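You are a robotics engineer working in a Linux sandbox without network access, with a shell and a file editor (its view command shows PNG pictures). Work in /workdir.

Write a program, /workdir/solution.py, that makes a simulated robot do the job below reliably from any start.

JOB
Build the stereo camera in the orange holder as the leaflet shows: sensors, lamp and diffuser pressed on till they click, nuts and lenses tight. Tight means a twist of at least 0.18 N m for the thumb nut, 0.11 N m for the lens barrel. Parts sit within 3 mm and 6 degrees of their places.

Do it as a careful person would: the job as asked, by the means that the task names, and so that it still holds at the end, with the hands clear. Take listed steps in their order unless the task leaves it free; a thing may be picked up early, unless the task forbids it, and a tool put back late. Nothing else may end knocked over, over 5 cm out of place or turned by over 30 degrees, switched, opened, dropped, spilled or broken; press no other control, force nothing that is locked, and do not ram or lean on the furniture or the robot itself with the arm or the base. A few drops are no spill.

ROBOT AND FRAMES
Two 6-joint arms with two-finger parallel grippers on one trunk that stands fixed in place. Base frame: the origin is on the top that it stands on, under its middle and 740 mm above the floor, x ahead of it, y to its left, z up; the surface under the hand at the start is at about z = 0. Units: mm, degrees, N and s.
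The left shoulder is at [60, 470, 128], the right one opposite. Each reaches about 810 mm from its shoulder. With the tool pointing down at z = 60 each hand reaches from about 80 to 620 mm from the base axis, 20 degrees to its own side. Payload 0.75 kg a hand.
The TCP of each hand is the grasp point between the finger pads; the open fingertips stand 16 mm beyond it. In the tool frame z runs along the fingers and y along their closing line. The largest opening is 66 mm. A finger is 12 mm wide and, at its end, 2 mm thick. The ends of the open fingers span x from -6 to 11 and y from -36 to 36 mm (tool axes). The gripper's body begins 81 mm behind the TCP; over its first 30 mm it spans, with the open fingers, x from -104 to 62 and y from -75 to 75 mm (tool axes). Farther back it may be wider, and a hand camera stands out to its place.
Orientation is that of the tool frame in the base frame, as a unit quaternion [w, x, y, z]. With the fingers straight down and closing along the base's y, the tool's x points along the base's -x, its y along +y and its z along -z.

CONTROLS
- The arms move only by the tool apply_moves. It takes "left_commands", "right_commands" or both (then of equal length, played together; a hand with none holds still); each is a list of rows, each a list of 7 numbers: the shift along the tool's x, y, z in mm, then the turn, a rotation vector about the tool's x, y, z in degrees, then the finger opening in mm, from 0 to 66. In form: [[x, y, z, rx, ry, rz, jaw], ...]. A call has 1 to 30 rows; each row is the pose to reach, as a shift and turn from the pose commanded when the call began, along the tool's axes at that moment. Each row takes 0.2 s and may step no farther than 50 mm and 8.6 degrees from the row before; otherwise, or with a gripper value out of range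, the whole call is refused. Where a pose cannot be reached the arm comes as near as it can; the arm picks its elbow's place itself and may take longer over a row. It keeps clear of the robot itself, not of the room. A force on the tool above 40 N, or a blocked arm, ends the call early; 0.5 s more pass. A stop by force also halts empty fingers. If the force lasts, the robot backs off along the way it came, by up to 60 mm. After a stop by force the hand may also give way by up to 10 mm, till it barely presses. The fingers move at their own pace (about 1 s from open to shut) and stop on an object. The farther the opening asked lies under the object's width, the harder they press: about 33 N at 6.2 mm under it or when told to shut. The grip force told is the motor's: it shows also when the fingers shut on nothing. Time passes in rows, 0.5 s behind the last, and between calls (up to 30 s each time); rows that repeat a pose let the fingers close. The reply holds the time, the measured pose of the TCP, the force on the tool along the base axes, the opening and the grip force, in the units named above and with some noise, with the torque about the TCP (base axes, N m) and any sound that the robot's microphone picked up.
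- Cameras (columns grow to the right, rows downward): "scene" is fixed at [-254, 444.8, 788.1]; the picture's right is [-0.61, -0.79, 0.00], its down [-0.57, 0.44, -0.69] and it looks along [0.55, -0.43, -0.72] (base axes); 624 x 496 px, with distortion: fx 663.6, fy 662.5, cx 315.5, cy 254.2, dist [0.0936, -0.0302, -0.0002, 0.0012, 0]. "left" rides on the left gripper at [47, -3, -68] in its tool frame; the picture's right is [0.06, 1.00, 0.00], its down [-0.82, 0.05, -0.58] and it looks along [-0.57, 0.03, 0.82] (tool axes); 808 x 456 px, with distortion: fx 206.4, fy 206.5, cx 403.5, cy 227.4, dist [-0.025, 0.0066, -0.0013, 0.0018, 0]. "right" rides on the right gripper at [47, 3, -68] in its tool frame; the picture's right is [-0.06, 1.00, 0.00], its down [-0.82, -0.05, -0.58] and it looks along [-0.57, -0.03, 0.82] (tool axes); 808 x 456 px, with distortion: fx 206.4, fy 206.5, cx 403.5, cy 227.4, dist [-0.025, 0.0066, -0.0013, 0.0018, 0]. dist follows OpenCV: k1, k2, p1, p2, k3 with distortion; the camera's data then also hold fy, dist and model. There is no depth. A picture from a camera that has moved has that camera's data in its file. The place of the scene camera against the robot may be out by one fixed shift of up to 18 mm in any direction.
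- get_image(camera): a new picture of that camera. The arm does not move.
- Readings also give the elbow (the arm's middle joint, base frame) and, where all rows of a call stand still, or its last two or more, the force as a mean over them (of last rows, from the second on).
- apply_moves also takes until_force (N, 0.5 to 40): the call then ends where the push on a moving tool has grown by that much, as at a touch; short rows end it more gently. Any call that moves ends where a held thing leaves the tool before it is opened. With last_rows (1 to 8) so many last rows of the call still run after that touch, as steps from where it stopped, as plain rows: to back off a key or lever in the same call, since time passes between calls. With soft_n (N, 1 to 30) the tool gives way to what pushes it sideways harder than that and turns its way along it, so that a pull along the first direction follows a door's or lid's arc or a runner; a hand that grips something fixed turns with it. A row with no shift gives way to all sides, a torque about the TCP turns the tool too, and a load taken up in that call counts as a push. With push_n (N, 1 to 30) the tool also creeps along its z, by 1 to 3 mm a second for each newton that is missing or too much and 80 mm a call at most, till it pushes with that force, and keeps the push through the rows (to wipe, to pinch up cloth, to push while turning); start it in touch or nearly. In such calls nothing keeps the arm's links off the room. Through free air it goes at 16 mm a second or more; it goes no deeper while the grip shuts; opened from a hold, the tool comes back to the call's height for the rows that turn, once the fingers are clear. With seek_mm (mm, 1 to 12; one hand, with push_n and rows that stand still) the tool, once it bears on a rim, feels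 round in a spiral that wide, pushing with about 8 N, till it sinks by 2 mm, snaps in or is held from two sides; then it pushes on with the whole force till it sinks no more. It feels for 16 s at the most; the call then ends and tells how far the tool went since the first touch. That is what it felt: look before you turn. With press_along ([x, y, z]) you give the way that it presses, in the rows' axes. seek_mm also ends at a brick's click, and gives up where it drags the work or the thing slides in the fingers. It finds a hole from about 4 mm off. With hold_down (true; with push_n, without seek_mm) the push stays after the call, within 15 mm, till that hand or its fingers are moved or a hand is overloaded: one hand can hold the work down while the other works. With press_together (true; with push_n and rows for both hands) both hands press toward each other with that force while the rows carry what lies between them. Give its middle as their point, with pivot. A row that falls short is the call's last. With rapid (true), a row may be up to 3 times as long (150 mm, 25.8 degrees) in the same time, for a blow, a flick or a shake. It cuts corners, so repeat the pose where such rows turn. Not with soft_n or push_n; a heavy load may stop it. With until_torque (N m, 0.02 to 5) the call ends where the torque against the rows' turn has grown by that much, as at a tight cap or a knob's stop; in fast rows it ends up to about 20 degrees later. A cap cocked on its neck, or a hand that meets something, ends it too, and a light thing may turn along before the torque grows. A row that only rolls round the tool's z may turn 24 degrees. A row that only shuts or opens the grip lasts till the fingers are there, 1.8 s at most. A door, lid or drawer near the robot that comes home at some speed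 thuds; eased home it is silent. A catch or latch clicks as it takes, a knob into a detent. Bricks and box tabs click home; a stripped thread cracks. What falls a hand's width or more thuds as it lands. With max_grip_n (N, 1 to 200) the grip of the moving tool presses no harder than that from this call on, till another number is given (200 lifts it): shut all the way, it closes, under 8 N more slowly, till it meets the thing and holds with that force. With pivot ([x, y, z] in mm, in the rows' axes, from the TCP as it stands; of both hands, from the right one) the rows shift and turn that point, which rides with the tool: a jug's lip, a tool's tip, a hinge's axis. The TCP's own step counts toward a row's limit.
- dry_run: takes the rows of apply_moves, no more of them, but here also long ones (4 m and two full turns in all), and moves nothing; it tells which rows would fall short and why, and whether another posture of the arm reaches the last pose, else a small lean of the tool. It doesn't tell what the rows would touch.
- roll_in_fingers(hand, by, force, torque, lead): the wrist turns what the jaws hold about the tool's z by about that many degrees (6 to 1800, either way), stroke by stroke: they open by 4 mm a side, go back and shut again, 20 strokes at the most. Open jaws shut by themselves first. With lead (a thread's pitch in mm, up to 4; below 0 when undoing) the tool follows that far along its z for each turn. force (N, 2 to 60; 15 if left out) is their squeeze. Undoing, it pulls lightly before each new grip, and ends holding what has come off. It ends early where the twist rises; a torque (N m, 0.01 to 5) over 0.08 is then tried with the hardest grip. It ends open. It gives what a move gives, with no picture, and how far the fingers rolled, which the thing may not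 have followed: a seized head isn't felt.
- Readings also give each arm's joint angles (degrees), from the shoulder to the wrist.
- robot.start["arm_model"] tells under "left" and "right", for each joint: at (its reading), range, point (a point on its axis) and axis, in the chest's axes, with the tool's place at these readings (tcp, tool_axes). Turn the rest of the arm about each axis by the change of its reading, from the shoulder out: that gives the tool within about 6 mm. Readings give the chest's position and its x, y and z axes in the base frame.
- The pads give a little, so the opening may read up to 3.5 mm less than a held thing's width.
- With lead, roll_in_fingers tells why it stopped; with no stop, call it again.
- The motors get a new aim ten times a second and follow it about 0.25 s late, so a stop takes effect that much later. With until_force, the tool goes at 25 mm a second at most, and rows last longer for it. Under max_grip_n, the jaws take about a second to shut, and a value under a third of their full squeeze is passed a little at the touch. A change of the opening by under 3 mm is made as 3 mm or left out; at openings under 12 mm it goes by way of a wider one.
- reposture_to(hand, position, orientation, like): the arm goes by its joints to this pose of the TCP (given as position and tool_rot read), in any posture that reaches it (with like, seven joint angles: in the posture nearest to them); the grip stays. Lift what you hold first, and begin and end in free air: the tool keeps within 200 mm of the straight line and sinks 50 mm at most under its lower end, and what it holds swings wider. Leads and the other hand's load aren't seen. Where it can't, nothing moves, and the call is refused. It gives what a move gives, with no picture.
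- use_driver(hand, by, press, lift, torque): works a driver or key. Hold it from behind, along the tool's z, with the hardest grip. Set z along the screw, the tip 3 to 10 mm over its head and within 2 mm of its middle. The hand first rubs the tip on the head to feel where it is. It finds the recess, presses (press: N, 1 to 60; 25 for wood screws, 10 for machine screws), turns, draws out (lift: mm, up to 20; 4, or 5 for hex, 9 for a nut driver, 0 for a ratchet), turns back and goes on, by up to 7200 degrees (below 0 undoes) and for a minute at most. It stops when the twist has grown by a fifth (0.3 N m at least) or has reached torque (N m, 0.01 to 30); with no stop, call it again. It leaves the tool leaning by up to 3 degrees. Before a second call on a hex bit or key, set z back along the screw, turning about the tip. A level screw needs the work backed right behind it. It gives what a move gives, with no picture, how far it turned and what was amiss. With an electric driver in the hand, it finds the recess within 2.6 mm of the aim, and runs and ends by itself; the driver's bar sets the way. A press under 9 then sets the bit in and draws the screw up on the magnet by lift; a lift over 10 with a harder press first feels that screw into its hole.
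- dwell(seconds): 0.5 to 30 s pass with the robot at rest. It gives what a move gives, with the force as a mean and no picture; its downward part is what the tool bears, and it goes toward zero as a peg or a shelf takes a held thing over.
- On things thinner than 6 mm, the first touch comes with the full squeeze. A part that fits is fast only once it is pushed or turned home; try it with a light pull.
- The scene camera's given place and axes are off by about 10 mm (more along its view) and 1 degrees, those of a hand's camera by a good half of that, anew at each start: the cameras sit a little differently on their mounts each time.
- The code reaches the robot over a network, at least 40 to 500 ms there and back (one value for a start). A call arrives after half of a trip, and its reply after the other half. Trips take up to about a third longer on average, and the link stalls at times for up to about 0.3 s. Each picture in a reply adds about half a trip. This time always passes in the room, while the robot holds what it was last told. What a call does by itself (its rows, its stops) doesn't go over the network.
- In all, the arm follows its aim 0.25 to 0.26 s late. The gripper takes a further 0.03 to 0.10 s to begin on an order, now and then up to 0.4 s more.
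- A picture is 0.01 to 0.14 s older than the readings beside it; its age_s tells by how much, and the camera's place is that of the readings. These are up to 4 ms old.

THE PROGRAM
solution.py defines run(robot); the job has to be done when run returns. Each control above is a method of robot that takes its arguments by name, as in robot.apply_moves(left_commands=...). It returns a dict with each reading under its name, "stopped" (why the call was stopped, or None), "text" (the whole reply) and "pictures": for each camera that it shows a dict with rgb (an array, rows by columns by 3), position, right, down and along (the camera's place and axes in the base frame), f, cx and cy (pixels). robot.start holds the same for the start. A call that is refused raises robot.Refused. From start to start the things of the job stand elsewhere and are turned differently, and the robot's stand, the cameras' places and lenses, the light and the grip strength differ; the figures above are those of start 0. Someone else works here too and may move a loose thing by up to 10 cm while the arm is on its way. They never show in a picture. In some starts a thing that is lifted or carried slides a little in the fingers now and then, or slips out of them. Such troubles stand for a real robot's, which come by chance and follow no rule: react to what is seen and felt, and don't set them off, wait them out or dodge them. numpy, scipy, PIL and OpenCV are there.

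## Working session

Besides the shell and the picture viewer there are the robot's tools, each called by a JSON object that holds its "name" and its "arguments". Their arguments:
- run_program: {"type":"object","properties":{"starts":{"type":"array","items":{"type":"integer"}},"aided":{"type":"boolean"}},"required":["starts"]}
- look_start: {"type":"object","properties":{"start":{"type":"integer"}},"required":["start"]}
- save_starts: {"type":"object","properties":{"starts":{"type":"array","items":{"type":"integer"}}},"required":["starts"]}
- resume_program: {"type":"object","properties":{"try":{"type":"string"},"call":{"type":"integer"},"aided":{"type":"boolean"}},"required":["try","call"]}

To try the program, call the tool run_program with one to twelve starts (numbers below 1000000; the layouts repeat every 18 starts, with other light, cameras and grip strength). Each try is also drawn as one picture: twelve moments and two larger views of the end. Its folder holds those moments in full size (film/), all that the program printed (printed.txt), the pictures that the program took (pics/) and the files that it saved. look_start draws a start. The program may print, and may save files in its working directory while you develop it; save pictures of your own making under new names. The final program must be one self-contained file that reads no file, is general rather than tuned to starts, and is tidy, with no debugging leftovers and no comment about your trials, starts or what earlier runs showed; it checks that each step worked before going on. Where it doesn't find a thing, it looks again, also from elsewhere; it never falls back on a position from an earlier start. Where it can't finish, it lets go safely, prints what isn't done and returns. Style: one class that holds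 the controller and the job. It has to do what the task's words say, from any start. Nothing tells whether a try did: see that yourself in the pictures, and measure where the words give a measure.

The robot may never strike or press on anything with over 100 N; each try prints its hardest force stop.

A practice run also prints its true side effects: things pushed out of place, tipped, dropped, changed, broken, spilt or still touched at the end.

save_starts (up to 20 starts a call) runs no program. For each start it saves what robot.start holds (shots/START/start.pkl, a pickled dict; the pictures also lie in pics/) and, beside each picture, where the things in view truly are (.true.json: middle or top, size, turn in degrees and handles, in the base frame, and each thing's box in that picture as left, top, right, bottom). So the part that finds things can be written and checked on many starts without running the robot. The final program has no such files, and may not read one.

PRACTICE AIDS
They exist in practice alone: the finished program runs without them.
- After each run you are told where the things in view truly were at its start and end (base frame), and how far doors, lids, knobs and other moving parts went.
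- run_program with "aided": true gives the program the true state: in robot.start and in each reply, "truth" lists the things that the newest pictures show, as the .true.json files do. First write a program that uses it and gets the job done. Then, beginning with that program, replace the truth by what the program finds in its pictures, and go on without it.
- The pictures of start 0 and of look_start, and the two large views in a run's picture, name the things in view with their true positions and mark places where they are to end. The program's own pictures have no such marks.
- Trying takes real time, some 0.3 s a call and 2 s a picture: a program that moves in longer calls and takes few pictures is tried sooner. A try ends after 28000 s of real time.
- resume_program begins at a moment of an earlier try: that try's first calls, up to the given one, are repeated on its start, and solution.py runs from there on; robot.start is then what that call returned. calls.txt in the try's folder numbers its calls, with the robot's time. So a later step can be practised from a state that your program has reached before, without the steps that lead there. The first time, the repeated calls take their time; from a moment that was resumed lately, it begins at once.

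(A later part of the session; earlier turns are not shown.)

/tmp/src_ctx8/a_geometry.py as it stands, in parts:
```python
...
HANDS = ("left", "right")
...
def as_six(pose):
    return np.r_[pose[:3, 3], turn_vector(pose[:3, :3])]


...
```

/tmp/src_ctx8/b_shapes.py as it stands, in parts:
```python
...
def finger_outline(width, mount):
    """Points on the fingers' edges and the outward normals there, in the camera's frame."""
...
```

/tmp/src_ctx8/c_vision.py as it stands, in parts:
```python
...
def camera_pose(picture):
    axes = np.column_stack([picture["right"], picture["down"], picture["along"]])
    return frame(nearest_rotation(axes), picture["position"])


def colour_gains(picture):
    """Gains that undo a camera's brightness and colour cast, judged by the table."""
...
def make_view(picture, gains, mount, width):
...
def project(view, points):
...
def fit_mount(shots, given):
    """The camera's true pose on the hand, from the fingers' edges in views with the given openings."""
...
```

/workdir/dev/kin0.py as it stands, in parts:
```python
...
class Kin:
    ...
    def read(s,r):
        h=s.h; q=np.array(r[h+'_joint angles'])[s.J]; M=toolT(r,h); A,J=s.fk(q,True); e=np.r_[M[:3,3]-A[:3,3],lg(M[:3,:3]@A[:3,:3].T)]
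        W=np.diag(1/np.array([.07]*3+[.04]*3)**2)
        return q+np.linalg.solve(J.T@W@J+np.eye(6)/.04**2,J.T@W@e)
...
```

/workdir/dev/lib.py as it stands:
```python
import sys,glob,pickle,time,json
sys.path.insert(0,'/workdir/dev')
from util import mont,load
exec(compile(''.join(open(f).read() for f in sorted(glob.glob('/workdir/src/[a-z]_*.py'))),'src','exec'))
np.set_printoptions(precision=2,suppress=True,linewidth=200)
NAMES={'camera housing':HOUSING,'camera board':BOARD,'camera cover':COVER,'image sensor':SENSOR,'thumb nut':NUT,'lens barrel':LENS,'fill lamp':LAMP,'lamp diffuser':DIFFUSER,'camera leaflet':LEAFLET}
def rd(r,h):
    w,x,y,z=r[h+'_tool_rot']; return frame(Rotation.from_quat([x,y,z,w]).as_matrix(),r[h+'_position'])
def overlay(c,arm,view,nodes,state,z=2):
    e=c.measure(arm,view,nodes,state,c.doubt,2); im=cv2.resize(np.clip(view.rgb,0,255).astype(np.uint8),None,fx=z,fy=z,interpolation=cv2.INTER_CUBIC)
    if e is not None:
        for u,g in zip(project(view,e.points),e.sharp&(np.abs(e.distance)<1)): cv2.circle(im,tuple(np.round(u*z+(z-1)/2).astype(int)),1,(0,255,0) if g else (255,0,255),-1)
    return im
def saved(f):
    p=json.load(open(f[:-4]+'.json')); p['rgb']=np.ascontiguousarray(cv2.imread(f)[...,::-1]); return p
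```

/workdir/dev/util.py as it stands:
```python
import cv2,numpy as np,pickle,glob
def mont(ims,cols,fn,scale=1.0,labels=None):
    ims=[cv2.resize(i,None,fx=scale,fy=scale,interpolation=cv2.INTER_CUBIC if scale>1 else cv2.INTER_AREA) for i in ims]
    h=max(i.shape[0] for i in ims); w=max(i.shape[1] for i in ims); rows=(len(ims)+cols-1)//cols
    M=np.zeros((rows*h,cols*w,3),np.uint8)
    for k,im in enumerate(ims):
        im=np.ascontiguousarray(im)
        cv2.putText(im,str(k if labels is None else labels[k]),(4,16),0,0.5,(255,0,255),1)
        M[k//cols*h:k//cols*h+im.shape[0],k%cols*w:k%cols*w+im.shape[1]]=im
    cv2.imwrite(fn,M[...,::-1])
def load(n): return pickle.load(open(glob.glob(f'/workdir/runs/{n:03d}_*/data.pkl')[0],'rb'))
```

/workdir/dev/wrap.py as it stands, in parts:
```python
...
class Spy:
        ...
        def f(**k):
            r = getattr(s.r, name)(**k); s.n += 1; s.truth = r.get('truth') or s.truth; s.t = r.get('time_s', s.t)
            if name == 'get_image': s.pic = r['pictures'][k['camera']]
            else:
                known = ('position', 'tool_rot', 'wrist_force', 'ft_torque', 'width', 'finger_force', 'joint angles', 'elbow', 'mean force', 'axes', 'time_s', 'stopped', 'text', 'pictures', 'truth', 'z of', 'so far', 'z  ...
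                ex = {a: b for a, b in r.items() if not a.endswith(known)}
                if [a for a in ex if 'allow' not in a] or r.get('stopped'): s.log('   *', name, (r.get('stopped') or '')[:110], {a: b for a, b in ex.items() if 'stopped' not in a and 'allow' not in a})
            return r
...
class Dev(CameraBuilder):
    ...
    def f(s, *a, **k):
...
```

```bash
cd /workdir && sed -n 1,90p src/c_vision.py; ls runs/047_start89/pics | head
```

```text
# ---------------------------------------------------------------------------------------- pictures

TABLE_COLOUR = np.array([130, 170, 168], np.float32)
MAP_LEVEL, MAP_HALF = 6.0, 400

View = namedtuple("View", "rgb focal centre distortion covered")
Chart = namedtuple("Chart", "corner eye seen rgb classes")
Sighting = namedtuple("Sighting", "score seen pose")


def camera_pose(picture):
    axes = np.column_stack([picture["right"], picture["down"], picture["along"]])
    return frame(nearest_rotation(axes), picture["position"])


def colour_gains(picture):
    """Gains that undo a camera's brightness and colour cast, judged by the table."""
    hue, saturation, value = cv2.split(cv2.cvtColor(picture["rgb"].astype(np.float32) / 255, cv2.COLOR_RGB2HSV))
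    table = (hue > 145) & (hue < 202) & (saturation > 0.13) & (saturation < 0.45) & (value > 0.25)
    if table.sum() < 2000:
        return np.ones(3, np.float32)
    return TABLE_COLOUR / np.median(picture["rgb"][table], axis=0).astype(np.float32)


def make_view(picture, gains, mount, width):
    rgb = cv2.GaussianBlur(picture["rgb"].astype(np.float32) * gains, (0, 0), 0.6)
    focal = np.array([picture["f"], picture.get("fy", picture["f"])])
    centre = np.array([picture["cx"], picture["cy"]])
    covered = np.zeros(rgb.shape[:2], np.uint8)
    for side in ENDS:
        finger = mapped(inv(mount), (FINGER_HULL + [0, width / 2, 0]) * [1, side, 1])
        pixels = finger[:, :2] / np.maximum(finger[:, 2:], 3) * focal + centre
        cv2.fillConvexPoly(covered, cv2.convexHull(pixels.round().astype(np.int32)), 1)
    covered[[0, -1]] = covered[:, [0, -1]] = 1
    return View(rgb, focal, centre, np.array(picture.get("dist", np.zeros(5)), float),
                cv2.dilate(covered, np.ones((7, 7), np.uint8)))


def project(view, points):
    x, y = np.moveaxis(np.clip(points[..., :2] / np.maximum(points[..., 2:], 1e-3), -3, 3), -1, 0)
    k1, k2, p1, p2, k3 = view.distortion
    square = x * x + y * y
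    swell = 1 + square * (k1 + square * (k2 + square * k3))
    return np.stack([x * swell + 2 * p1 * x * y + p2 * (square + 2 * x * x),
                     y * swell + 2 * p2 * x * y + p1 * (square + 2 * y * y)], -1) * view.focal + view.centre


def sample(image, pixels, method=cv2.INTER_CUBIC):
    return cv2.remap(image, pixels.astype(np.float32), None, method, borderMode=cv2.BORDER_REPLICATE)


def in_sight(view, pixels):
    columns, rows = np.moveaxis(np.clip(pixels.round(), 0, np.array(view.covered.shape[::-1]) - 1).astype(int), -1, 0)
    return view.covered[rows, columns] == 0


def edge_slopes(view, points, normals):
    """Pixels that an outline goes outward for each millimetre that a point moves in the camera's frame."""
    return normals / norm(normals[:, :2], axis=1, keepdims=True) * view.focal[0] / points[:, 2:]


def find_edges(view, points, normals, colours, reach):
    """Searches across an outline for the edge that shows it; gives its distance in pixels and its contrast."""
    across = normals[:, :2] / norm(normals[:, :2], axis=1, keepdims=True)
    span = np.ceil(np.max(reach)) + 1.5
    steps = np.arange(-span, span + 0.1, 0.5)
    lines = sample(view.rgb, project(view, points)[:, None] + across[:, None] * steps[:, None])
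    lines = np.dstack([lines, -150 * np.ptp(lines, axis=2) / (np.abs(lines).max(2) + 20)])
    falls = lines[:, :-2] - lines[:, 2:]
    falls = np.where(colours.any(1)[:, None], (falls * colours[:, None]).sum(2), norm(falls[..., :3], axis=2) / 1.7)
    before, at, after, steps = falls[:, :-2], falls[:, 1:-1], falls[:, 2:], steps[2:-2]
    off = np.abs(steps) / np.reshape(reach, (-1, 1))
    merit = np.where((at >= before) & (at > after) & (off <= 1.1), at, 0) * np.exp(-0.7 * off ** 2)
    best = np.arange(len(points)), merit.argmax(1)
    bend = np.minimum(before[best] - 2 * at[best] + after[best], -1e-6)
    distance = steps[best[1]] + np.clip(0.25 * (before[best] - after[best]) / bend, -0.5, 0.5)
    return distance, np.where(merit[best] > 0, at[best], 0)


def edge_rates(points, slopes):
    """Pixels that an outline moves for each shift and turn about the frame's origin."""
    return np.hstack([slopes, np.cross(points, slopes) * RAD])


def trust(misfit, scale):
    return 1 / (1 + 0.5 * (misfit / scale) ** 2) ** 2 / scale ** 2


000_left.json
000_left.png
000_right.json
000_right.png
000_scene.json
000_scene.png
004_left.json
004_left.png
008_right.json
008_right.png
```

{"name": "save_starts", "arguments": {"starts": [89]}}

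```text
shots/89: start.pkl, pics/000_scene.true.json, pics/000_right.true.json, pics/000_left.true.json
```

```bash
cd /workdir && grep -n "def finger_outline" -B14 -A16 src/b_shapes.py; cat > /tmp/m2.py <<'E'
exec(open('/workdir/dev/lib.py').read())
st=pickle.load(open('/workdir/shots/89/start.pkl','rb'))
ims=[]
for h in HANDS:
    p=st['pictures'][h]; given=inv(rd(st,h))@camera_pose(p); w=min(st[h+'_width'],66)
    v=make_view(p,colour_gains(p),given,w); m=fit_mount([(v,w)],given)
    print(h,as_six(given),as_six(inv(given)@m),colour_gains(p))
    im=cv2.resize(np.clip(v.rgb,0,255).astype(np.uint8),None,fx=1.5,fy=1.5,interpolation=cv2.INTER_CUBIC)
    pts,n=finger_outline(w,m)
    for u in project(v,pts): cv2.circle(im,tuple(np.round(u*1.5).astype(int)),1,(255,0,255),-1)
    ims.append(im[200:])
mont(ims,1,'/workdir/v/a.png')
E
python3 /tmp/m2.py
```

```text
177-
178-def hidden_by(piece, pose, points):
179-    """Which of the points, given in the camera's frame, lie in or behind the solid."""
180-    middle = mapped(pose, piece.middle)
181-    near = norm(np.cross(points, middle), axis=1) < piece.reach * norm(points, axis=1)
182-    normals = piece.planes[:, :3] @ pose[:3, :3].T
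183-    room = normals @ pose[:3, 3] - piece.planes[:, 3] - 0.15
184-    rate = points[near] @ normals.T + 1e-12
185-    enter = np.where(rate < 0, room / rate, 0).max(1)
186-    leave = np.where(rate > 0, room / rate, 1).min(1)
187-    near[near] = np.maximum(enter, 0) < np.minimum(leave, 1)
188-    return near
189-
190-
191:def finger_outline(width, mount):
192-    """Points on the fingers' edges and the outward normals there, in the camera's frame."""
193-    points, normals = [], []
194-    for (start, end, outward, least), side in itertools.product(FINGER_EDGES, ENDS):
195-        if width >= least:
196-            line = (np.linspace(start, end, 14) + [0, width / 2, 0]) * [1, side, 1]
197-            normal = np.cross(line[-1] - line[0], line[0] - mount[:3, 3])
198-            points.append(line)
199-            normals.append(np.tile(normal * np.sign(normal[1] * outward[1] * side), (len(line), 1)))
200-    return mapped(inv(mount), np.vstack(points)), np.vstack(normals) @ mount[:3, :3]
left [ 47.61  -1.51 -68.33 -28.01 -26.28  83.55] [-3.09  4.3   3.89  0.08 -0.27  0.12] [0.99 0.99 0.99]
right [ 46.43   3.05 -67.06 -26.89 -28.49  90.15] [ 8.66  3.98 -3.86  0.32 -0.44  0.86] [1.11 1.12 1.13]
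```

View /workdir/v/a.png

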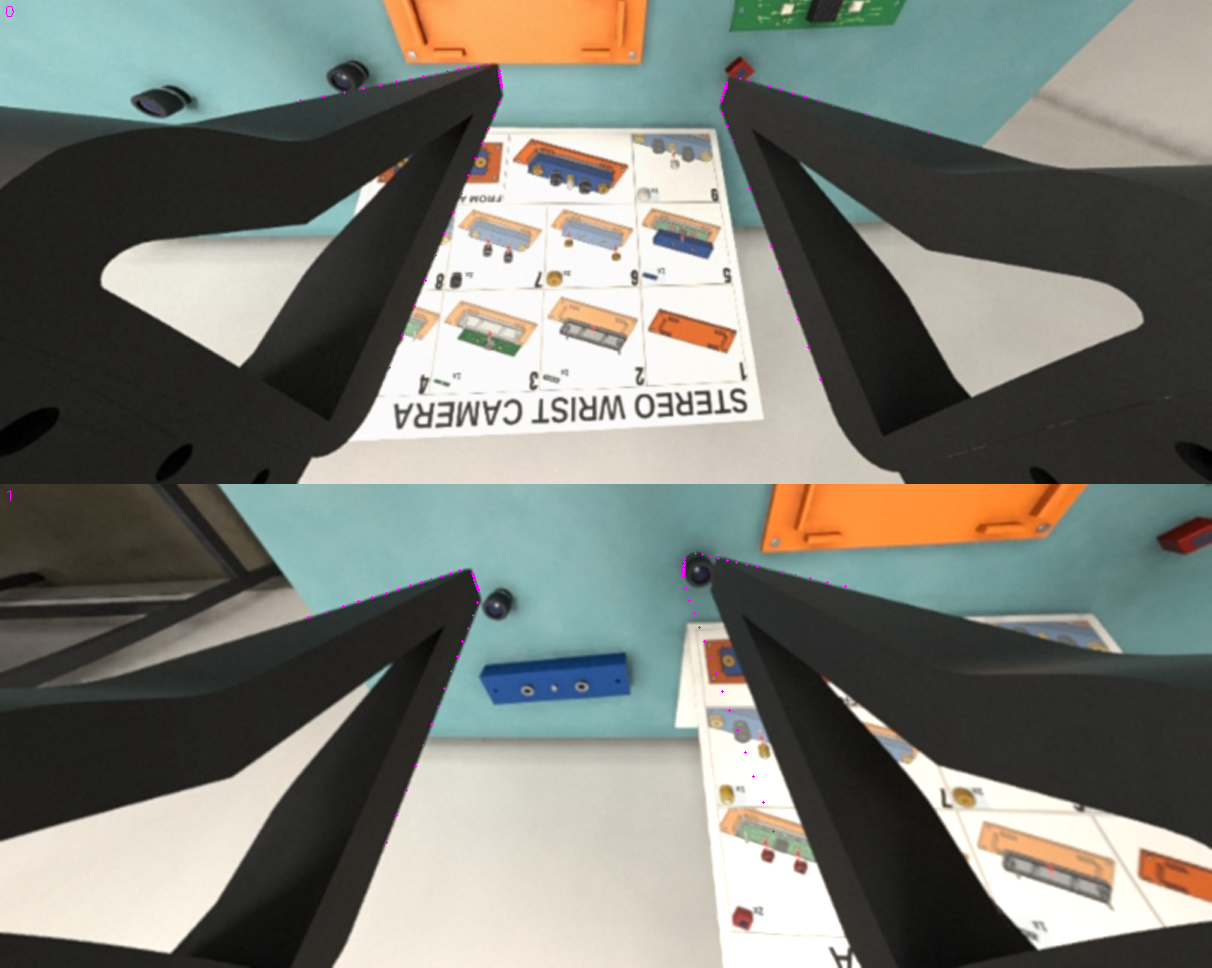

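```bash
cd /workdir && ls runs/047_start89/pics | head -20 | tr '\n' ' '; cat runs/047_start89/pics/004_left.json | head -c 600; echo; cat > /tmp/m3.py <<'E'
exec(open('/workdir/dev/lib.py').read())
import os
out=[]
for d in sorted(glob.glob('/workdir/runs/047_*')+glob.glob('/workdir/runs/038_*')):
    for h in HANDS:
        fs=sorted(glob.glob(f'{d}/pics/*_{h}.png'))[:3]
        if len(fs)<3: continue
        ps=[saved(f) for f in fs]
        s=1 if h=='left' else -1
        st=pickle.load(open('/workdir/shots/89/start.pkl','rb')); given=inv(rd(st,h))@camera_pose(st['pictures'][h])
        g=colour_gains(ps[0]); vs=[(make_view(p,g,given,65.9),65.9) for p in ps]
        al=fit_mount(vs,given); one=[as_six(inv(al)@fit_mount([v],given)) for v in vs]
        print(d[-11:],h[0],[f.split('/')[-1][:3] for f in fs],as_six(inv(given)@al).round(1),'|',*[o[:3].round(1) for o in one],flush=True)
E
python3 /tmp/m3.py
```

```text
000_left.json 000_left.png 000_right.json 000_right.png 000_scene.json 000_scene.png 004_left.json 004_left.png 008_right.json 008_right.png 010_left.json 010_left.png 013_right.json 013_right.png 015_left.json 015_left.png 018_right.json 018_right.png 022_left.json 022_left.png {"position": [-3.3, 239.1, 321.6], "right": [-0.0926, 0.9957, 0.0089], "down": [0.8556, 0.075, 0.5121], "along": [0.5093, 0.055, -0.8589], "f": 206.4, "cx": 403.5, "cy": 227.4, "fy": 206.5, "dist": [-0.025, 0.0066, -0.0013, 0.0018, 0], "model": "radial", "age_s": 0.043}
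038_start72 l ['000', '003', '010'] [-2.5 -2.8 -0.5 -0.2  0.1  0.1] | [0.1 0.  0. ] [ 0.1  0.1 -0.1] [-0. -0.  0.]
038_start72 r ['000', '007', '012'] [ 3.9 -5.7 -1.3 -0.1 -0.2  0. ] | [-0. -0. -0.] [-0.1  0.  -0. ] [ 0.  0. -0.]
038_start73 l ['000', '003', '010'] [-7.4 -1.9 -4.6 -0.5  0.7 -0. ] | [ 0.1  0.1 -0. ] [ 0.1  0.  -0. ] [ 0.2  0.1 -0. ]
038_start73 r ['000', '007', '012'] [-2.1  7.1  8.8 -0.3 -0.4  0.4] | [-0.  0. -0.] [-0.  0.  0.] [ 0. -0. -0.]
038_start74 l ['000', '004', '010'] [ 4.4  5.3 -4.6 -0.4  0.1  0.1] | [0.1 0.  0. ] [0. 0. 0.] [-0.  0. -0.]
038_start74 r ['000', '007', '012'] [ 6.2  0.9  3.7 -0.3 -0.9  0.3] | [-0.  0. -0.] [-0.1 -0.   0. ] [-0.1  0.1 -0. ]
038_start75 l ['000', '003', '010'] [-4.6 -3.   5.3  0.3  0.3  0.1] | [-0.  0.  0.] [ 0.1 -0.   0. ] [ 0. -0.  0.]
038_start75 r ['000', '007', '012'] [-10.2   1.1   9.   -0.2  -0.4   0.1] | [ 0.  0. -0.] [-0.1  0.   0. ] [ 0. -0.  0.]
038_start76 l ['000', '003', '010'] [-0.3  7.4 11.5 -0.1  0.3  0.4] | [ 0.1 -0.   0. ] [-0.  0.  0.] [-0.  0. -0.]
038_start76 r ['000', '007', '012'] [ -2.5  -2.3 -10.6   0.   -0.3  -0.1] | [-0.1 -0.1  0. ] [-0.  0.  0.] [-0.1  0.   0. ]
038_start77 l ['000', '003', '010'] [ 5.   2.  -2.6 -0.2  0.7  0.2] | [ 0.1 -0.   0.1] [0.1 0.  0. ] [-0.1  0.  -0.1]
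038_start77 r ['000', '007', '012'] [-0.1  2.8  8.4 -0.7 -0.2  0.1] | [-0.  0. -0.] [-0.  0. -0.] [ 0. -0.  0.]
038_start78 l ['000', '004', '010'] [-7.1 -0.8  7.5  0.   0.2  0.1] | [-0.  0. -0.] [ 0.  0. -0.] [ 0. -0.  0.]
038_start78 r ['000', '007', '013'] [-1.1 -3.1 -3.7 -0.3 -0.3 -0.5] | [-0.1  0.  -0. ] [-0.1  0.   0. ] [ 0.1  0.  -0. ]
038_start79 l ['000', '003', '010'] [-2.2 -1.1  6.5 -0.2  0.3 -0.2] | [ 0.  0. -0.] [ 0.  0. -0.] [-0. -0. -0.]
038_start79 r ['000', '007', '012'] [ 0.1  2.3 -6.8 -0.1 -0.5  0. ] | [-0.1  0.1 -0.1] [-0.1 -0.   0. ] [-0. -0.  0.]
038_start80 l ['000', '003', '010'] [-2.7 -3.6 10.4 -0.2  0.5 -0.2] | [ 0.1  0.  -0. ] [0.1 0.  0. ] [-0. -0. -0.]
038_start80 r ['000', '007', '012'] [-2.3 -1.7 -1.6 -0.  -0.3  0.5] | [ 0.  0. -0.] [-0. -0. -0.] [-0.  0. -0.]
038_start82 l ['000', '003', '010'] [ 1.   1.  -1.7  0.4  0.8 -0.1] | [ 0.1  0.  -0.1] [ 0.2 -0.   0.1] [ 0. -0. -0.]
038_start82 r ['000', '007', '012'] [ 1.1 -1.7 -2.1 -0.1  0.2 -0.2] | [-0.  0.  0.] [ 0. -0.  0.] [ 0.  0. -0.]
038_start83 l ['000', '003', '010'] [-3.9 -1.6  6.  -0.1  0.1 -0.1] | [ 0.  -0.   0.1] [ 0.1  0.1 -0.1] [-0.1  0.  -0. ]
038_start83 r ['000', '007', '012'] [-2.2  2.4 -0.7 -0.2  0.4  0.3] | [-0. -0.  0.] [ 0.1  0.  -0. ] [ 0.1  0.  -0. ]
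038_start84 l ['000', '004', '010'] [-8.   1.8 -0.7 -0.6  0.5  0.5] | [ 0.  0. -0.] [ 0.1  0.1 -0. ] [ 0.1  0.  -0. ]
038_start84 r ['000', '007', '012'] [ 0.9 -3.5 14.8  0.2 -0.4 -0.1] | [-0.  0. -0.] [-0.  0.  0.] [-0.  0. -0.]
47_start100 l ['000', '004', '011'] [-6.  -3.4 -3.9  0.   0.8  0.2] | [ 0.1  0.  -0. ] [ 0.1 -0.  -0. ] [ 0.1  0.  -0. ]
47_start100 r ['000', '008', '014'] [ 1.8 -5.  -2.1  0.4 -0.   0.6] | [-0. -0.  0.] [ 0. -0. -0.] [-0. -0. -0.]
047_start89 l ['000', '004', '010'] [-3.   4.3  4.1  0.1 -0.3  0.1] | [-0.1 -0.  -0. ] [-0. -0.  0.] [-0. -0.  0.]
047_start89 r ['000', '008', '013'] [ 3.6 -0.4  7.4 -0.3 -0.2 -0.7] | [  5.    4.5 -11.2] [-0.1  0.  -0. ] [ 0. -0. -0.]
047_start90 l ['000', '004', '011'] [ -9.3 -11.5 -13.2  -0.    0.4  -0.1] | [ 0.2  0.  -0. ] [ 0.1 -0.  -0. ] [ 0.2  0.  -0. ]
047_start90 r ['000', '008', '014'] [ 0.2  1.   0.3  0.1 -0.   0.7] | [ 0. -0. -0.] [ 0. -0. -0.] [-0.  0.  0.]
047_start91 l ['000', '004', '011'] [ 2.  -0.6  1.1 -0.6 -0.   0.4] | [-0.1  0.1 -0.2] [-0.  0.  0.] [-0.  0.  0.]
047_start91 r ['000', '008', '013'] [-2.6 -3.7 -1.1  0.3 -0.1  0.5] | [-0.1  0.1 -0.1] [-0.   0.   0.1] [-0.  -0.1  0. ]
047_start92 l ['000', '004', '011'] [-4.  -3.4  7.1 -0.1  0.1 -0.5] | [ 0. -0. -0.] [0. 0. 0.] [0. 0. 0.]
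047_start92 r ['000', '008', '013'] [ 1.9 -2.2 -3.9 -0.2 -0.4 -0.3] | [-0.1  0.  -0. ] [ 0. -0.  0.] [-0.1  0.1 -0. ]
047_start93 l ['000', '004', '011'] [-4.2  3.7 -5.8 -0.1  0.1  0.2] | [-0. -0. -0.] [-0. -0.  0.] [ 0.  0. -0.]
047_start93 r ['000', '008', '013'] [ 4.4 -1.7  4.3 -0.3 -0.7 -0.2] | [ 0.  0. -0.] [-0.1  0.   0. ] [-0.1  0.   0. ]
047_start94 l ['000', '004', '011'] [-0.4  0.6  8.5 -0.3  0.6  0.4] | [0. 0. 0.] [0. 0. 0.] [ 0.  0. -0.]
047_start94 r ['000', '008', '013'] [-6.4 -8.1 -3.2 -0.5 -0.2  0.4] | [-0.  0.  0.] [-0.1  0.   0. ] [-0.  0. -0.]
047_start95 l ['000', '004', '011'] [-7.8  3.5  3.5  0.2  0.3 -0. ] | [0.1 0.  0. ] [ 0.1 -0.  -0. ] [-0. -0.  0.]
047_start95 r ['000', '008', '014'] [ 0.6  0.   7.  -0.   0.   0.4] | [ 0.  0. -0.] [-0.1 -0.   0. ] [0. 0. 0.]
047_start96 l ['000', '004', '011'] [-0.4  0.6  0.1 -0.3  0.7 -0. ] | [ 0.1  0.  -0. ] [ 0.1 -0.   0. ] [ 0.1  0.  -0. ]
047_start96 r ['000', '008', '013'] [ 1.8 -6.9  2.   0.3 -1.2  0.5] | [-0.3 -0.   0. ] [-0.2 -0.  -0. ] [-0.2 -0.  -0. ]
047_start97 l ['000', '004', '011'] [ 3.7  0.1  2.1 -0.3  0.3  0.4] | [ 0.  0. -0.] [ 0. -0.  0.] [0.1 0.  0. ]
047_start97 r ['000', '008', '013'] [-1.5  3.9  0.3 -0.6 -0.1 -0. ] | [ 0.1  0.  -0. ] [-0.   0.1 -0. ] [-0.  0. -0.]
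047_start98 l ['000', '004', '011'] [-2.1 -5.   5.7 -0.4  0.2 -0.1] | [ 0.1  0.1 -0. ] [0. 0. 0.] [ 0.1  0.  -0. ]
047_start98 r ['000', '008', '013'] [-1.3  1.  -3.   0.1 -0.2 -0. ] | [-0.  0. -0.] [-0. -0.  0.] [-0.1 -0.  -0. ]
047_start99 l ['000', '004', '011'] [-2.6 -0.1  7.5  0.4  0.3  0.2] | [-0.  0.  0.] [ 0.1 -0.   0. ] [-0.  -0.1 -0. ]
047_start99 r ['000', '008', '013'] [ 0.8 -0.2 -5.6 -0.4 -0.8 -0.7] | [-0.1  0.  -0. ] [-0.1  0.  -0. ] [-0.1  0.   0. ]
```

```bash
cd /workdir && cat src/b_shapes.py | sed -n 1,176p; sed -n 133,260p src/c_vision.py; cat dev/edit.py; grep -ln "view_of\|fit_mount" dev/*.py
```

```text
# ------------------------------------------------------------------------------------------ shapes

# Mixes of red, green, blue and greyness that are high on a surface and low on what lies around it.
ORANGE, BLUE, GREEN = (0.7, -0.2, -0.5, 0), (0, -0.7, 0.7, 0), (-0.25, 0.75, -0.5, 0)
BRASS, RED, SILVER = (0.4, 0.3, -0.58, 0), (0.5, -0.9, 0.2, 0), (0.1, 0, 0, 1)
DARK, WHITE, ANY = (-0.3, -0.4, -0.3, 0), (0.6, 0, 0.4, 0), (0, 0, 0, 0)

Solid = namedtuple("Solid", "middle reach planes starts ends sides colour")
Kind = namedtuple("Kind", "name size period hues solids")


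def unlike(colour):
    return tuple(-share for share in colour)


def solid(corners, colour):
    """Convex hull of the corners. Without a colour it only hides what lies behind it."""
    hull = ConvexHull(corners)
    edges = [(*np.delete(hull.simplices[face], k), face, other)
             for face in range(len(hull.simplices)) for k, other in enumerate(hull.neighbors[face])
             if face < other and hull.equations[face, :3] @ hull.equations[other, :3] < 0.9999]
    edges, middle = np.array(edges), corners.mean(0)
    return Solid(middle, norm(corners - middle, axis=1).max(), np.unique(hull.equations.round(4), axis=0),
                 corners[edges[:, 0]], corners[edges[:, 1]], hull.equations[edges[:, 2:]], colour)


def block(length, width, low, high, colour=None, x=0.0, y=0.0, rounding=0.0):
    signs = np.array(list(itertools.product((-1, 1), repeat=3)), float)
    half = np.array([length, width, high - low]) / 2 - rounding
    ways = np.vstack([np.eye(3), (1 - np.eye(3)) / np.sqrt(2)])
    corners = np.vstack([signs * (half + rounding * way) for way in ways])
    return solid(np.unique(corners, axis=0) + [x, y, (low + high) / 2], colour)


def turned(profile, colour=None, x=0.0, y=0.0):
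    """Round solid with the given radii at the given heights."""
    count = 28 if max(profile)[0] > 6 else 14
    angles = np.arange(count) * 2 * np.pi / count
    ring = np.c_[np.cos(angles), np.sin(angles), np.zeros(count)] / np.cos(np.pi / count)
    return solid(np.vstack([ring * radius + [x, y, z] for radius, z in profile]), colour)


def rod(radius, low, high, colour=None, x=0.0, y=0.0):
    return turned([(radius, low), (radius, high)], colour, x, y)


def disc(radius, z, colour, x=0.0, y=0.0):
    return rod(radius, z, z + 0.01, colour, x, y)


ENDS = (-1, 1)
STUD_X, OPTIC_X = 82.0, 36.0

HOLDER = Kind("holder", (250, 90, 8), 180, ("orange",), [
    block(250, 90, 0, 7.6, ORANGE, rounding=1.2),
    *[block(6, 44, 8, 17, x=99 * a) for a in ENDS],
    *[block(30, 6, 8, 17, x=75 * a, y=31 * b) for a in ENDS for b in ENDS],
    *[rod(4.1, 8, 8.6, unlike(ORANGE), 115.2 * a, 35.1 * b) for a in ENDS for b in ENDS]])
HOUSING = Kind("housing", (190, 54, 12), 180, ("pale", "grey"), [
    block(190, 54, 10, 12, SILVER), block(190, 54, 0, 3),
    *[block(6, 34, 3, 16, ANY, OPTIC_X * a) for a in ENDS], *[rod(5.8, 3, 16, ANY, STUD_X * a) for a in ENDS],
    *[turned([(2.1, 17), (2.1, 46), (1.4, 47)], ANY, STUD_X * a) for a in ENDS]])
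BOARD = Kind("board", (180, 44, 2), 180, ("green",), [
    block(180, 44, 0, 1.6, GREEN), block(24, 24, 1.6, 14.6, DARK),
    *[disc(2.9, 1.6, unlike(GREEN), STUD_X * a) for a in ENDS],
    *[block(9.8, 9.8, 1.6, 5.6, WHITE, OPTIC_X * a) for a in ENDS]])
SENSOR = Kind("sensor", (22, 22, 13), 90, ("red",), [
    block(21.2, 21.2, 0, 13, RED), block(11, 11, 13, 13.01, unlike(RED))])
COVER = Kind("cover", (190, 54, 23), 180, ("blue",), [
    block(190, 54, 0, 23.2, BLUE), rod(3.8, 23.2, 28.8, unlike(BLUE)),
    *[rod(8, 23.2, 28.2, unlike(BLUE), OPTIC_X * a) for a in ENDS],
    *[disc(4.8, 28.2, DARK, OPTIC_X * a) for a in ENDS],
    *[disc(2.7, 23.2, (0, -0.3, -0.7, 0), STUD_X * a) for a in ENDS]])
NUT = Kind("nut", (25, 25, 12), None, ("yellow", "gleaming"), [
    rod(12.2, 0, 11.8, ANY), disc(12.3, 11.8, BRASS), disc(2.8, 11.8, (-0.7, -0.3, 0, 0))])
LENS = Kind("lens", (27, 27, 28), None, ("dark",), [
    rod(13.5, 11.1, 28, DARK), rod(12, 0, 11.1, DARK), disc(9.3, 28, (-0.5, -0.5, 0, 0))])
LAMP = Kind("lamp", (18, 18, 20), None, ("yellow", "gleaming"), [
    rod(8.8, 0, 16, BRASS), turned([(5.3, 16), (5.3, 19), (4.1, 21.3)], (0, 0, 0.3, 0.6))])
DIFFUSER = Kind("diffuser", (18, 18, 16), None, ("white", "pale"), [
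    turned([(9.2, 0), (9.2, 9.6), (8.4, 12), (6.9, 14.5), (3.4, 16)], SILVER)])
LEAFLET = Kind("leaflet", (420, 193, 265), 360, ("pale",), [
    solid(np.array([[x, y, z] for x in (-212, 212) for y, z in ((-2, 0), (195, 0), (195, 268))], float), None)])

# Sharp edges of a finger, with y counted from its pad: start, end, outward way, least opening to see it.
FINGER_EDGES = [((8.97, 2.38, 13.5), (16.37, 19.15, -24.0), (0, 1, 0), 0),
                ((6.5, -0.14, 15.92), (0.51, -0.14, 15.98), (0, -1, 0), 30),
                ((-2.48, 0.14, 13.28), (-24.35, 6.28, -46.56), (0, -1, 0), 15)]
FINGER_HULL = np.array([[8.5, -0.2, 16], [8.5, 1.3, 16], [-1.5, -0.2, 16], [16.5, 19.5, -24], [17, 1, -30],
                        [22, 30, -36], [22, 34, -55], [-26, 6.8, -52], [-30, 8, -66], [-30, 40, -66],
                        [10, 40, -66]])
# A finger's cross-sections: z, least and greatest x, thickness.
FINGER_SECTIONS = [(16, -2, 9, 2), (4, -6, 11, 7), (-9, -11, 14, 13), (-22, -16, 17, 19), (-34, -20, 20, 26), (-50, -26, 22, 33),
                   (-66, -30, 22, 40)]
TIP = 16.0
PAD_X = 3.0

# The robot's mast and the feet of its arms.
FIXTURES = [rod(62, 0, 900), *[rod(108, 0, 60, x=60, y=470 * a) for a in ENDS]]


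# The tilts at which a part comes to lie when it falls over.
TIPPINGS = dict(housing=(90, 127), sensor=(90, 180), cover=(90,), nut=(90,), lens=(90, 180), lamp=(90,),
                diffuser=(90, 117, 180))

# What there is to see of a part that has fallen over. The housing mirrors the table, but for its upper wall.
LYING_SOLIDS = dict(
    housing=[block(187, 0.4, 0, 14, SILVER, y=26.8), block(187, 53.6, 0, 12, y=-0.2),
             *[rod(2.1, 17, 45, ANY, STUD_X * a) for a in ENDS]],
    nut=[*NUT.solids, rod(12.25, -0.05, 11.85, (0, 0, -1, 0)), disc(2.8, -0.1, (-0.7, -0.3, 0, 0))],
    lens=[*LENS.solids, disc(12.3, 8.1, ANY), disc(12.3, 10, ANY), disc(8.6, -0.05, DARK)],
    diffuser=[*DIFFUSER.solids, disc(5.6, -0.05, DARK)])

# The end of a part (1 the top, -1 the underside, 0 neither) whose middle stands out from the rest, in
# what colour, and by how much at least.
MARKS = dict(sensor=(1, unlike(RED), 35), lens=(1, BLUE, 7), lamp=(1, (0, 0, 1, 0), 20), nut=(0, (0, 0, 1, 0), 20),
             diffuser=(-1, DARK, 15))


def is_long(kind):
    return kind.size[0] > kind.size[1]


def resting(kind, attitude):
    """The pose, turned like the attitude, in which a part touches the table with its middle over the origin."""
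    pose = frame(attitude[:3, :3]) @ upright(z=-kind.size[2] / 2)
    return raised(pose, -min(mapped(pose, piece.starts)[:, 2].min() for piece in kind.solids))


def lying(kind, tilt):
    """The pose in which a part rests with its top leaning toward x by the tilt. A long one lies on its long side."""
    return resting(kind, leaning(tilt) @ upright(yaw=90 * (is_long(kind) and tilt > 0)))


def ground_of(kind, pose):
    """The frame on the table in which a part at the pose is lying."""
    return pose @ inv(lying(kind, tipping_of(pose)))


def tipping_of(pose):
    """The tilt of a part that has fallen over, and 0 for one that stands."""
    return tilt_of(pose) if tilt_of(pose) > 45 else 0.0


def is_on_edge(kind, pose):
    return is_long(kind) and tipping_of(pose) > 0


def visible_solids(kind, pose):
    return LYING_SOLIDS.get(kind.name, kind.solids) if tipping_of(pose) else kind.solids


def hand_points(opening):
    """Points spread over the outside of the fingers and the gripper's body, in the tool's frame."""
    fingers = [[x, side * (opening / 2 + y), z] for z, back, front, thickness in FINGER_SECTIONS
               for x in (back, front) for y in (1, thickness) for side in ENDS]
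    face = [[x, y, -81] for x in np.linspace(-104, 62, 9) for y in np.linspace(-75, 75, 8)]
    camera = [[x, y, -55] for x in (50, 70) for y in (-20, 0, 20)]
    return np.array(fingers + face + camera + [[x, y, -125] for x, y, _ in face if x in (-104, 62) or abs(y) == 75])


def outline(piece, pose):
    """Points on a solid's outline and the outward normals there, for its pose in the camera's frame."""
    eye = inv(pose)[:, 3]
    front = piece.sides @ eye > 0
    rim = front[:, 0] != front[:, 1]
    starts, spans = piece.starts[rim], (piece.ends - piece.starts)[rim]
    normals = np.cross(spans, starts - eye[:3])
    normals *= np.sign(((starts - piece.middle) * normals).sum(1))[:, None]
    counts = np.clip(norm(spans, axis=1) // 2.5, 1, 40).astype(int)
    edge = np.repeat(np.arange(len(counts)), counts)
    share = (np.arange(len(edge)) - (np.cumsum(counts) - counts)[edge] + 0.5) / counts[edge]
    return mapped(pose, starts[edge] + spans[edge] * share[:, None]), normals[edge] @ pose[:3, :3].T

                dark=~table & (value < 0.4) | (grey | band(200, 260, 0.1)) & (value < 0.62),
                grey=grey & (value > 0.15), pale=grey & (value > 0.42), white=grey & (value > 0.62))


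def chart_of(view, camera):
    """The view's colours laid out on the table, with one cell for each millimetre."""
    eye = camera[:3, 3]
    half = int(min(MAP_HALF, 1.5 * eye[2]))
    offsets = np.mgrid[-half:half + 1, -half:half + 1].T.astype(np.float32)
    points = np.dstack([offsets, np.full(offsets.shape[:2], MAP_LEVEL - eye[2])]) @ camera[:3, :3]
    pixels = project(view, points)
    seen = in_sight(view, pixels) & (points[..., 2] > 20) & (norm(offsets, axis=2) < half)
    rgb = sample(view.rgb, pixels, cv2.INTER_LINEAR)
    return Chart(eye[:2] - half, eye, seen, rgb, {hue: cells & seen for hue, cells in colour_classes(rgb).items()})


def on_chart(chart, points):
    rays = points - chart.eye
    return chart.eye[:2] + rays[:, :2] * (MAP_LEVEL - chart.eye[2]) / rays[:, 2:] - chart.corner


def shadow(chart, kind, pose):
    """Outline of a thing's main body on a chart."""
    body = visible_solids(kind, pose)[:2 if kind is LENS or kind is HOUSING and not tipping_of(pose) else 1]
    corners = np.vstack([ends for piece in body for ends in (piece.starts, piece.ends)])
    return cv2.convexHull(on_chart(chart, mapped(pose, corners)).astype(np.float32))[:, 0]


def centroid(polygon):
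    moments = cv2.moments(polygon)
    return np.array([moments["m10"], moments["m01"]]) / moments["m00"]


def mark_agrees(chart, kind, pose, body):
    """Whether the end that a part turns to the camera looks as it should beside the colour of its body."""
    marked, colour, least = MARKS[kind.name]
    eye = mapped(inv(pose), chart.eye)
    end = np.sign(eye[2])
    middle = on_chart(chart, mapped(pose, np.array([[0, 0, kind.size[2] * (end > 0)]])))[0]
    contrast = np.median((cv2.getRectSubPix(chart.rgb, (4, 4), tuple(middle)) - body) @ colour[:3])
    return abs(eye[2]) < 0.4 * norm(eye) or (contrast > least) == (end == marked)


def match(chart, kind, pose, patch, marked):
    """How well a thing at the pose, with the table around it, explains a patch of its colour."""
    corners = shadow(chart, kind, pose).round().astype(np.int32)
    both = np.vstack([corners, patch])
    low, high = np.maximum(both.min(0) - 10, 0), both.max(0) + 11
    window = np.s_[low[1]:high[1], low[0]:high[0]]
    seen = chart.seen[window]
    expected, shown = (cv2.fillPoly(np.zeros(seen.shape, np.uint8), [polygon - low], 1) for polygon in (corners, patch))
    around = (cv2.dilate(expected, np.ones((17, 17))) > cv2.dilate(expected, np.ones((7, 7)))) & seen
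    overlap = (expected & shown & seen).sum() / max(((expected | shown) & seen).sum(), 1)
    clear = chart.classes["table"][window][around].sum() / max(around.sum(), 1)
    share = min((expected & seen).sum() / cv2.contourArea(corners), 1)
    score = overlap * min(0.25 + clear, 1) * min(share / (0.6 if is_long(kind) else 0.9), 1)
    if marked and not mark_agrees(chart, kind, pose, np.median(chart.rgb[window][shown > 0], axis=0)):
        score *= 0.7
    return Sighting(score * (0.93 if tipping_of(pose) else 1), share, pose)


def is_bare(chart, kind, pose):
    """Whether the chart shows nothing but table where a thing should stand."""
    corners = shadow(chart, kind, pose).round().astype(np.int32)
    expected = cv2.fillPoly(np.zeros(chart.seen.shape, np.uint8), [corners], 1) > 0
    return (expected & chart.classes["table"]).sum() > 0.8 * cv2.contourArea(corners)


def patches(chart, kind):
    """Convex outlines of the patches that have a thing's colour and roughly its size."""
    for hue, least in itertools.product(kind.hues, (11, 5) if kind is HOUSING else (3,)):
        cells = cv2.morphologyEx(chart.classes[hue].astype(np.uint8), cv2.MORPH_CLOSE, np.ones((3, 3)))
        cells = cv2.morphologyEx(cells, cv2.MORPH_OPEN, np.ones((least, least)))
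        for contour in cv2.findContours(cells, cv2.RETR_LIST, cv2.CHAIN_APPROX_SIMPLE)[0]:
            patch = cv2.convexHull(contour)[:, 0]
            if (0.15 if is_long(kind) else 0.3) < cv2.contourArea(patch) / np.prod(kind.size[:2]) < 3:
                yield patch


def sightings(chart, kind, upset=False):
    """Poses in which the chart shows a thing of this kind on the table, the best first.

    The thing is taken to stand, unless it may have been upset.
    """
    tilts, found = TIPPINGS.get(kind.name, ()) if upset else (), []
    marked = kind.name in MARKS and (upset or "yellow" in kind.hues)
    yaws = (90, 270) if is_long(kind) else range(0, 360, 30 if kind.period else 15)
    for patch in patches(chart, kind):
        middle, sides, angle = cv2.minAreaRect(patch)
        middle = np.array(middle) if is_long(kind) else centroid(patch)
        start = upright(*(middle + chart.corner), 0, angle + 90 * (sides[1] > sides[0]))
        poses = [start, *(start @ upright(yaw=yaw) @ lying(kind, tilt) for tilt in tilts for yaw in (yaws if tilt < 180 else [0]))]
        for pose in poses + poses:
            pose[:2, 3] += middle - centroid(shadow(chart, kind, pose))
        slack = max(kind.size[0] - max(sides), 0) / 2
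        poses += [pose @ upright(slack * end) for pose in poses for end in ENDS if is_long(kind)]
        found += [match(chart, kind, pose, patch, marked) for pose in poses]
    return sorted((sighting for sighting in found if sighting.score > 0.5), key=lambda sighting: -sighting.score)


def table_bounds(charts):
    """Least and greatest x and y of the table, as far as the charts show it."""
    inner = [cv2.erode(chart.classes["table"].astype(np.uint8), np.ones((21, 21))) for chart in charts]
    spots = np.vstack([[0, 0], *(np.argwhere(cells.T) + chart.corner for cells, chart in zip(inner, charts))])
    return spots.min(0) - 10, spots.max(0) + 10


def find_leaflet(charts):
    """Pose of the leaflet's lower edge, with y toward its back: a pale strip that ends on the table."""
    step, corner = 4.0, np.array([200.0, -600.0])
    grid = np.mgrid[:170, :300].T * step + corner
    pale, table = (sum(cv2.remap(chart.classes[hue].astype(np.float32), (grid - chart.corner).astype(np.float32),
                                 None, cv2.INTER_NEAREST) for chart in charts) for hue in ("pale", "table"))
    paleness = ((pale - table) / (pale + table + 0.2)).astype(np.float32)
    best = (0.0, None)
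    for yaw in range(-135, -44, 2):
        x, y = np.moveaxis((np.mgrid[-64:65, -64:65].T * step) @ turn([0, 0, yaw])[:2, :2], -1, 0)
        beyond, line = np.abs(x) - LEAFLET.size[0] / 2, (y > 1) & (y < 13)
        zones = [(line & (beyond < 0), 1), (line & (beyond < 0) & (beyond > -25), 1),
                 ((y < -1) & (y > -16) & (beyond < 0), -1), (line & (beyond > 4) & (beyond < 35), -1)]
        merit = np.prod([0.5 + 0.5 * sign * cv2.filter2D(paleness, -1, (zone / zone.sum()).astype(np.float32),
                                                         borderType=cv2.BORDER_CONSTANT) for zone, sign in zones], 0)
        spot = np.unravel_index(merit.argmax(), merit.shape)
        if merit[spot] > best[0]:
            best = merit[spot], upright(*grid[spot], 0, yaw)
    return Sighting(best[0], 1.0, best[1])
def sub(f,*pairs):
    s=open('/workdir/'+(f if '/' in f else 'src/'+f)).read()
    for a,b in zip(pairs[::2],pairs[1::2]):
        assert s.count(a)==1,(f,a,s.count(a))
        s=s.replace(a,b)
    open('/workdir/'+(f if '/' in f else 'src/'+f),'w').write(s)
def cut(f,a,b,new):
    s=open('/workdir/'+(f if '/' in f else 'src/'+f)).read(); i=s.index(a); j=s.index(b,i+1) if b else len(s)
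    open('/workdir/'+(f if '/' in f else 'src/'+f),'w').write(s[:i]+new+s[j:])
dev/bp.py
dev/replay.py
dev/shapefit.py
dev/t_ba.py
dev/t_det.py
dev/t_det2.py
dev/t_fit.py
dev/t_fit2.py
dev/t_hold.py
dev/t_hous.py
dev/t_hous2.py
dev/t_hous3.py
dev/t_hous4.py
```

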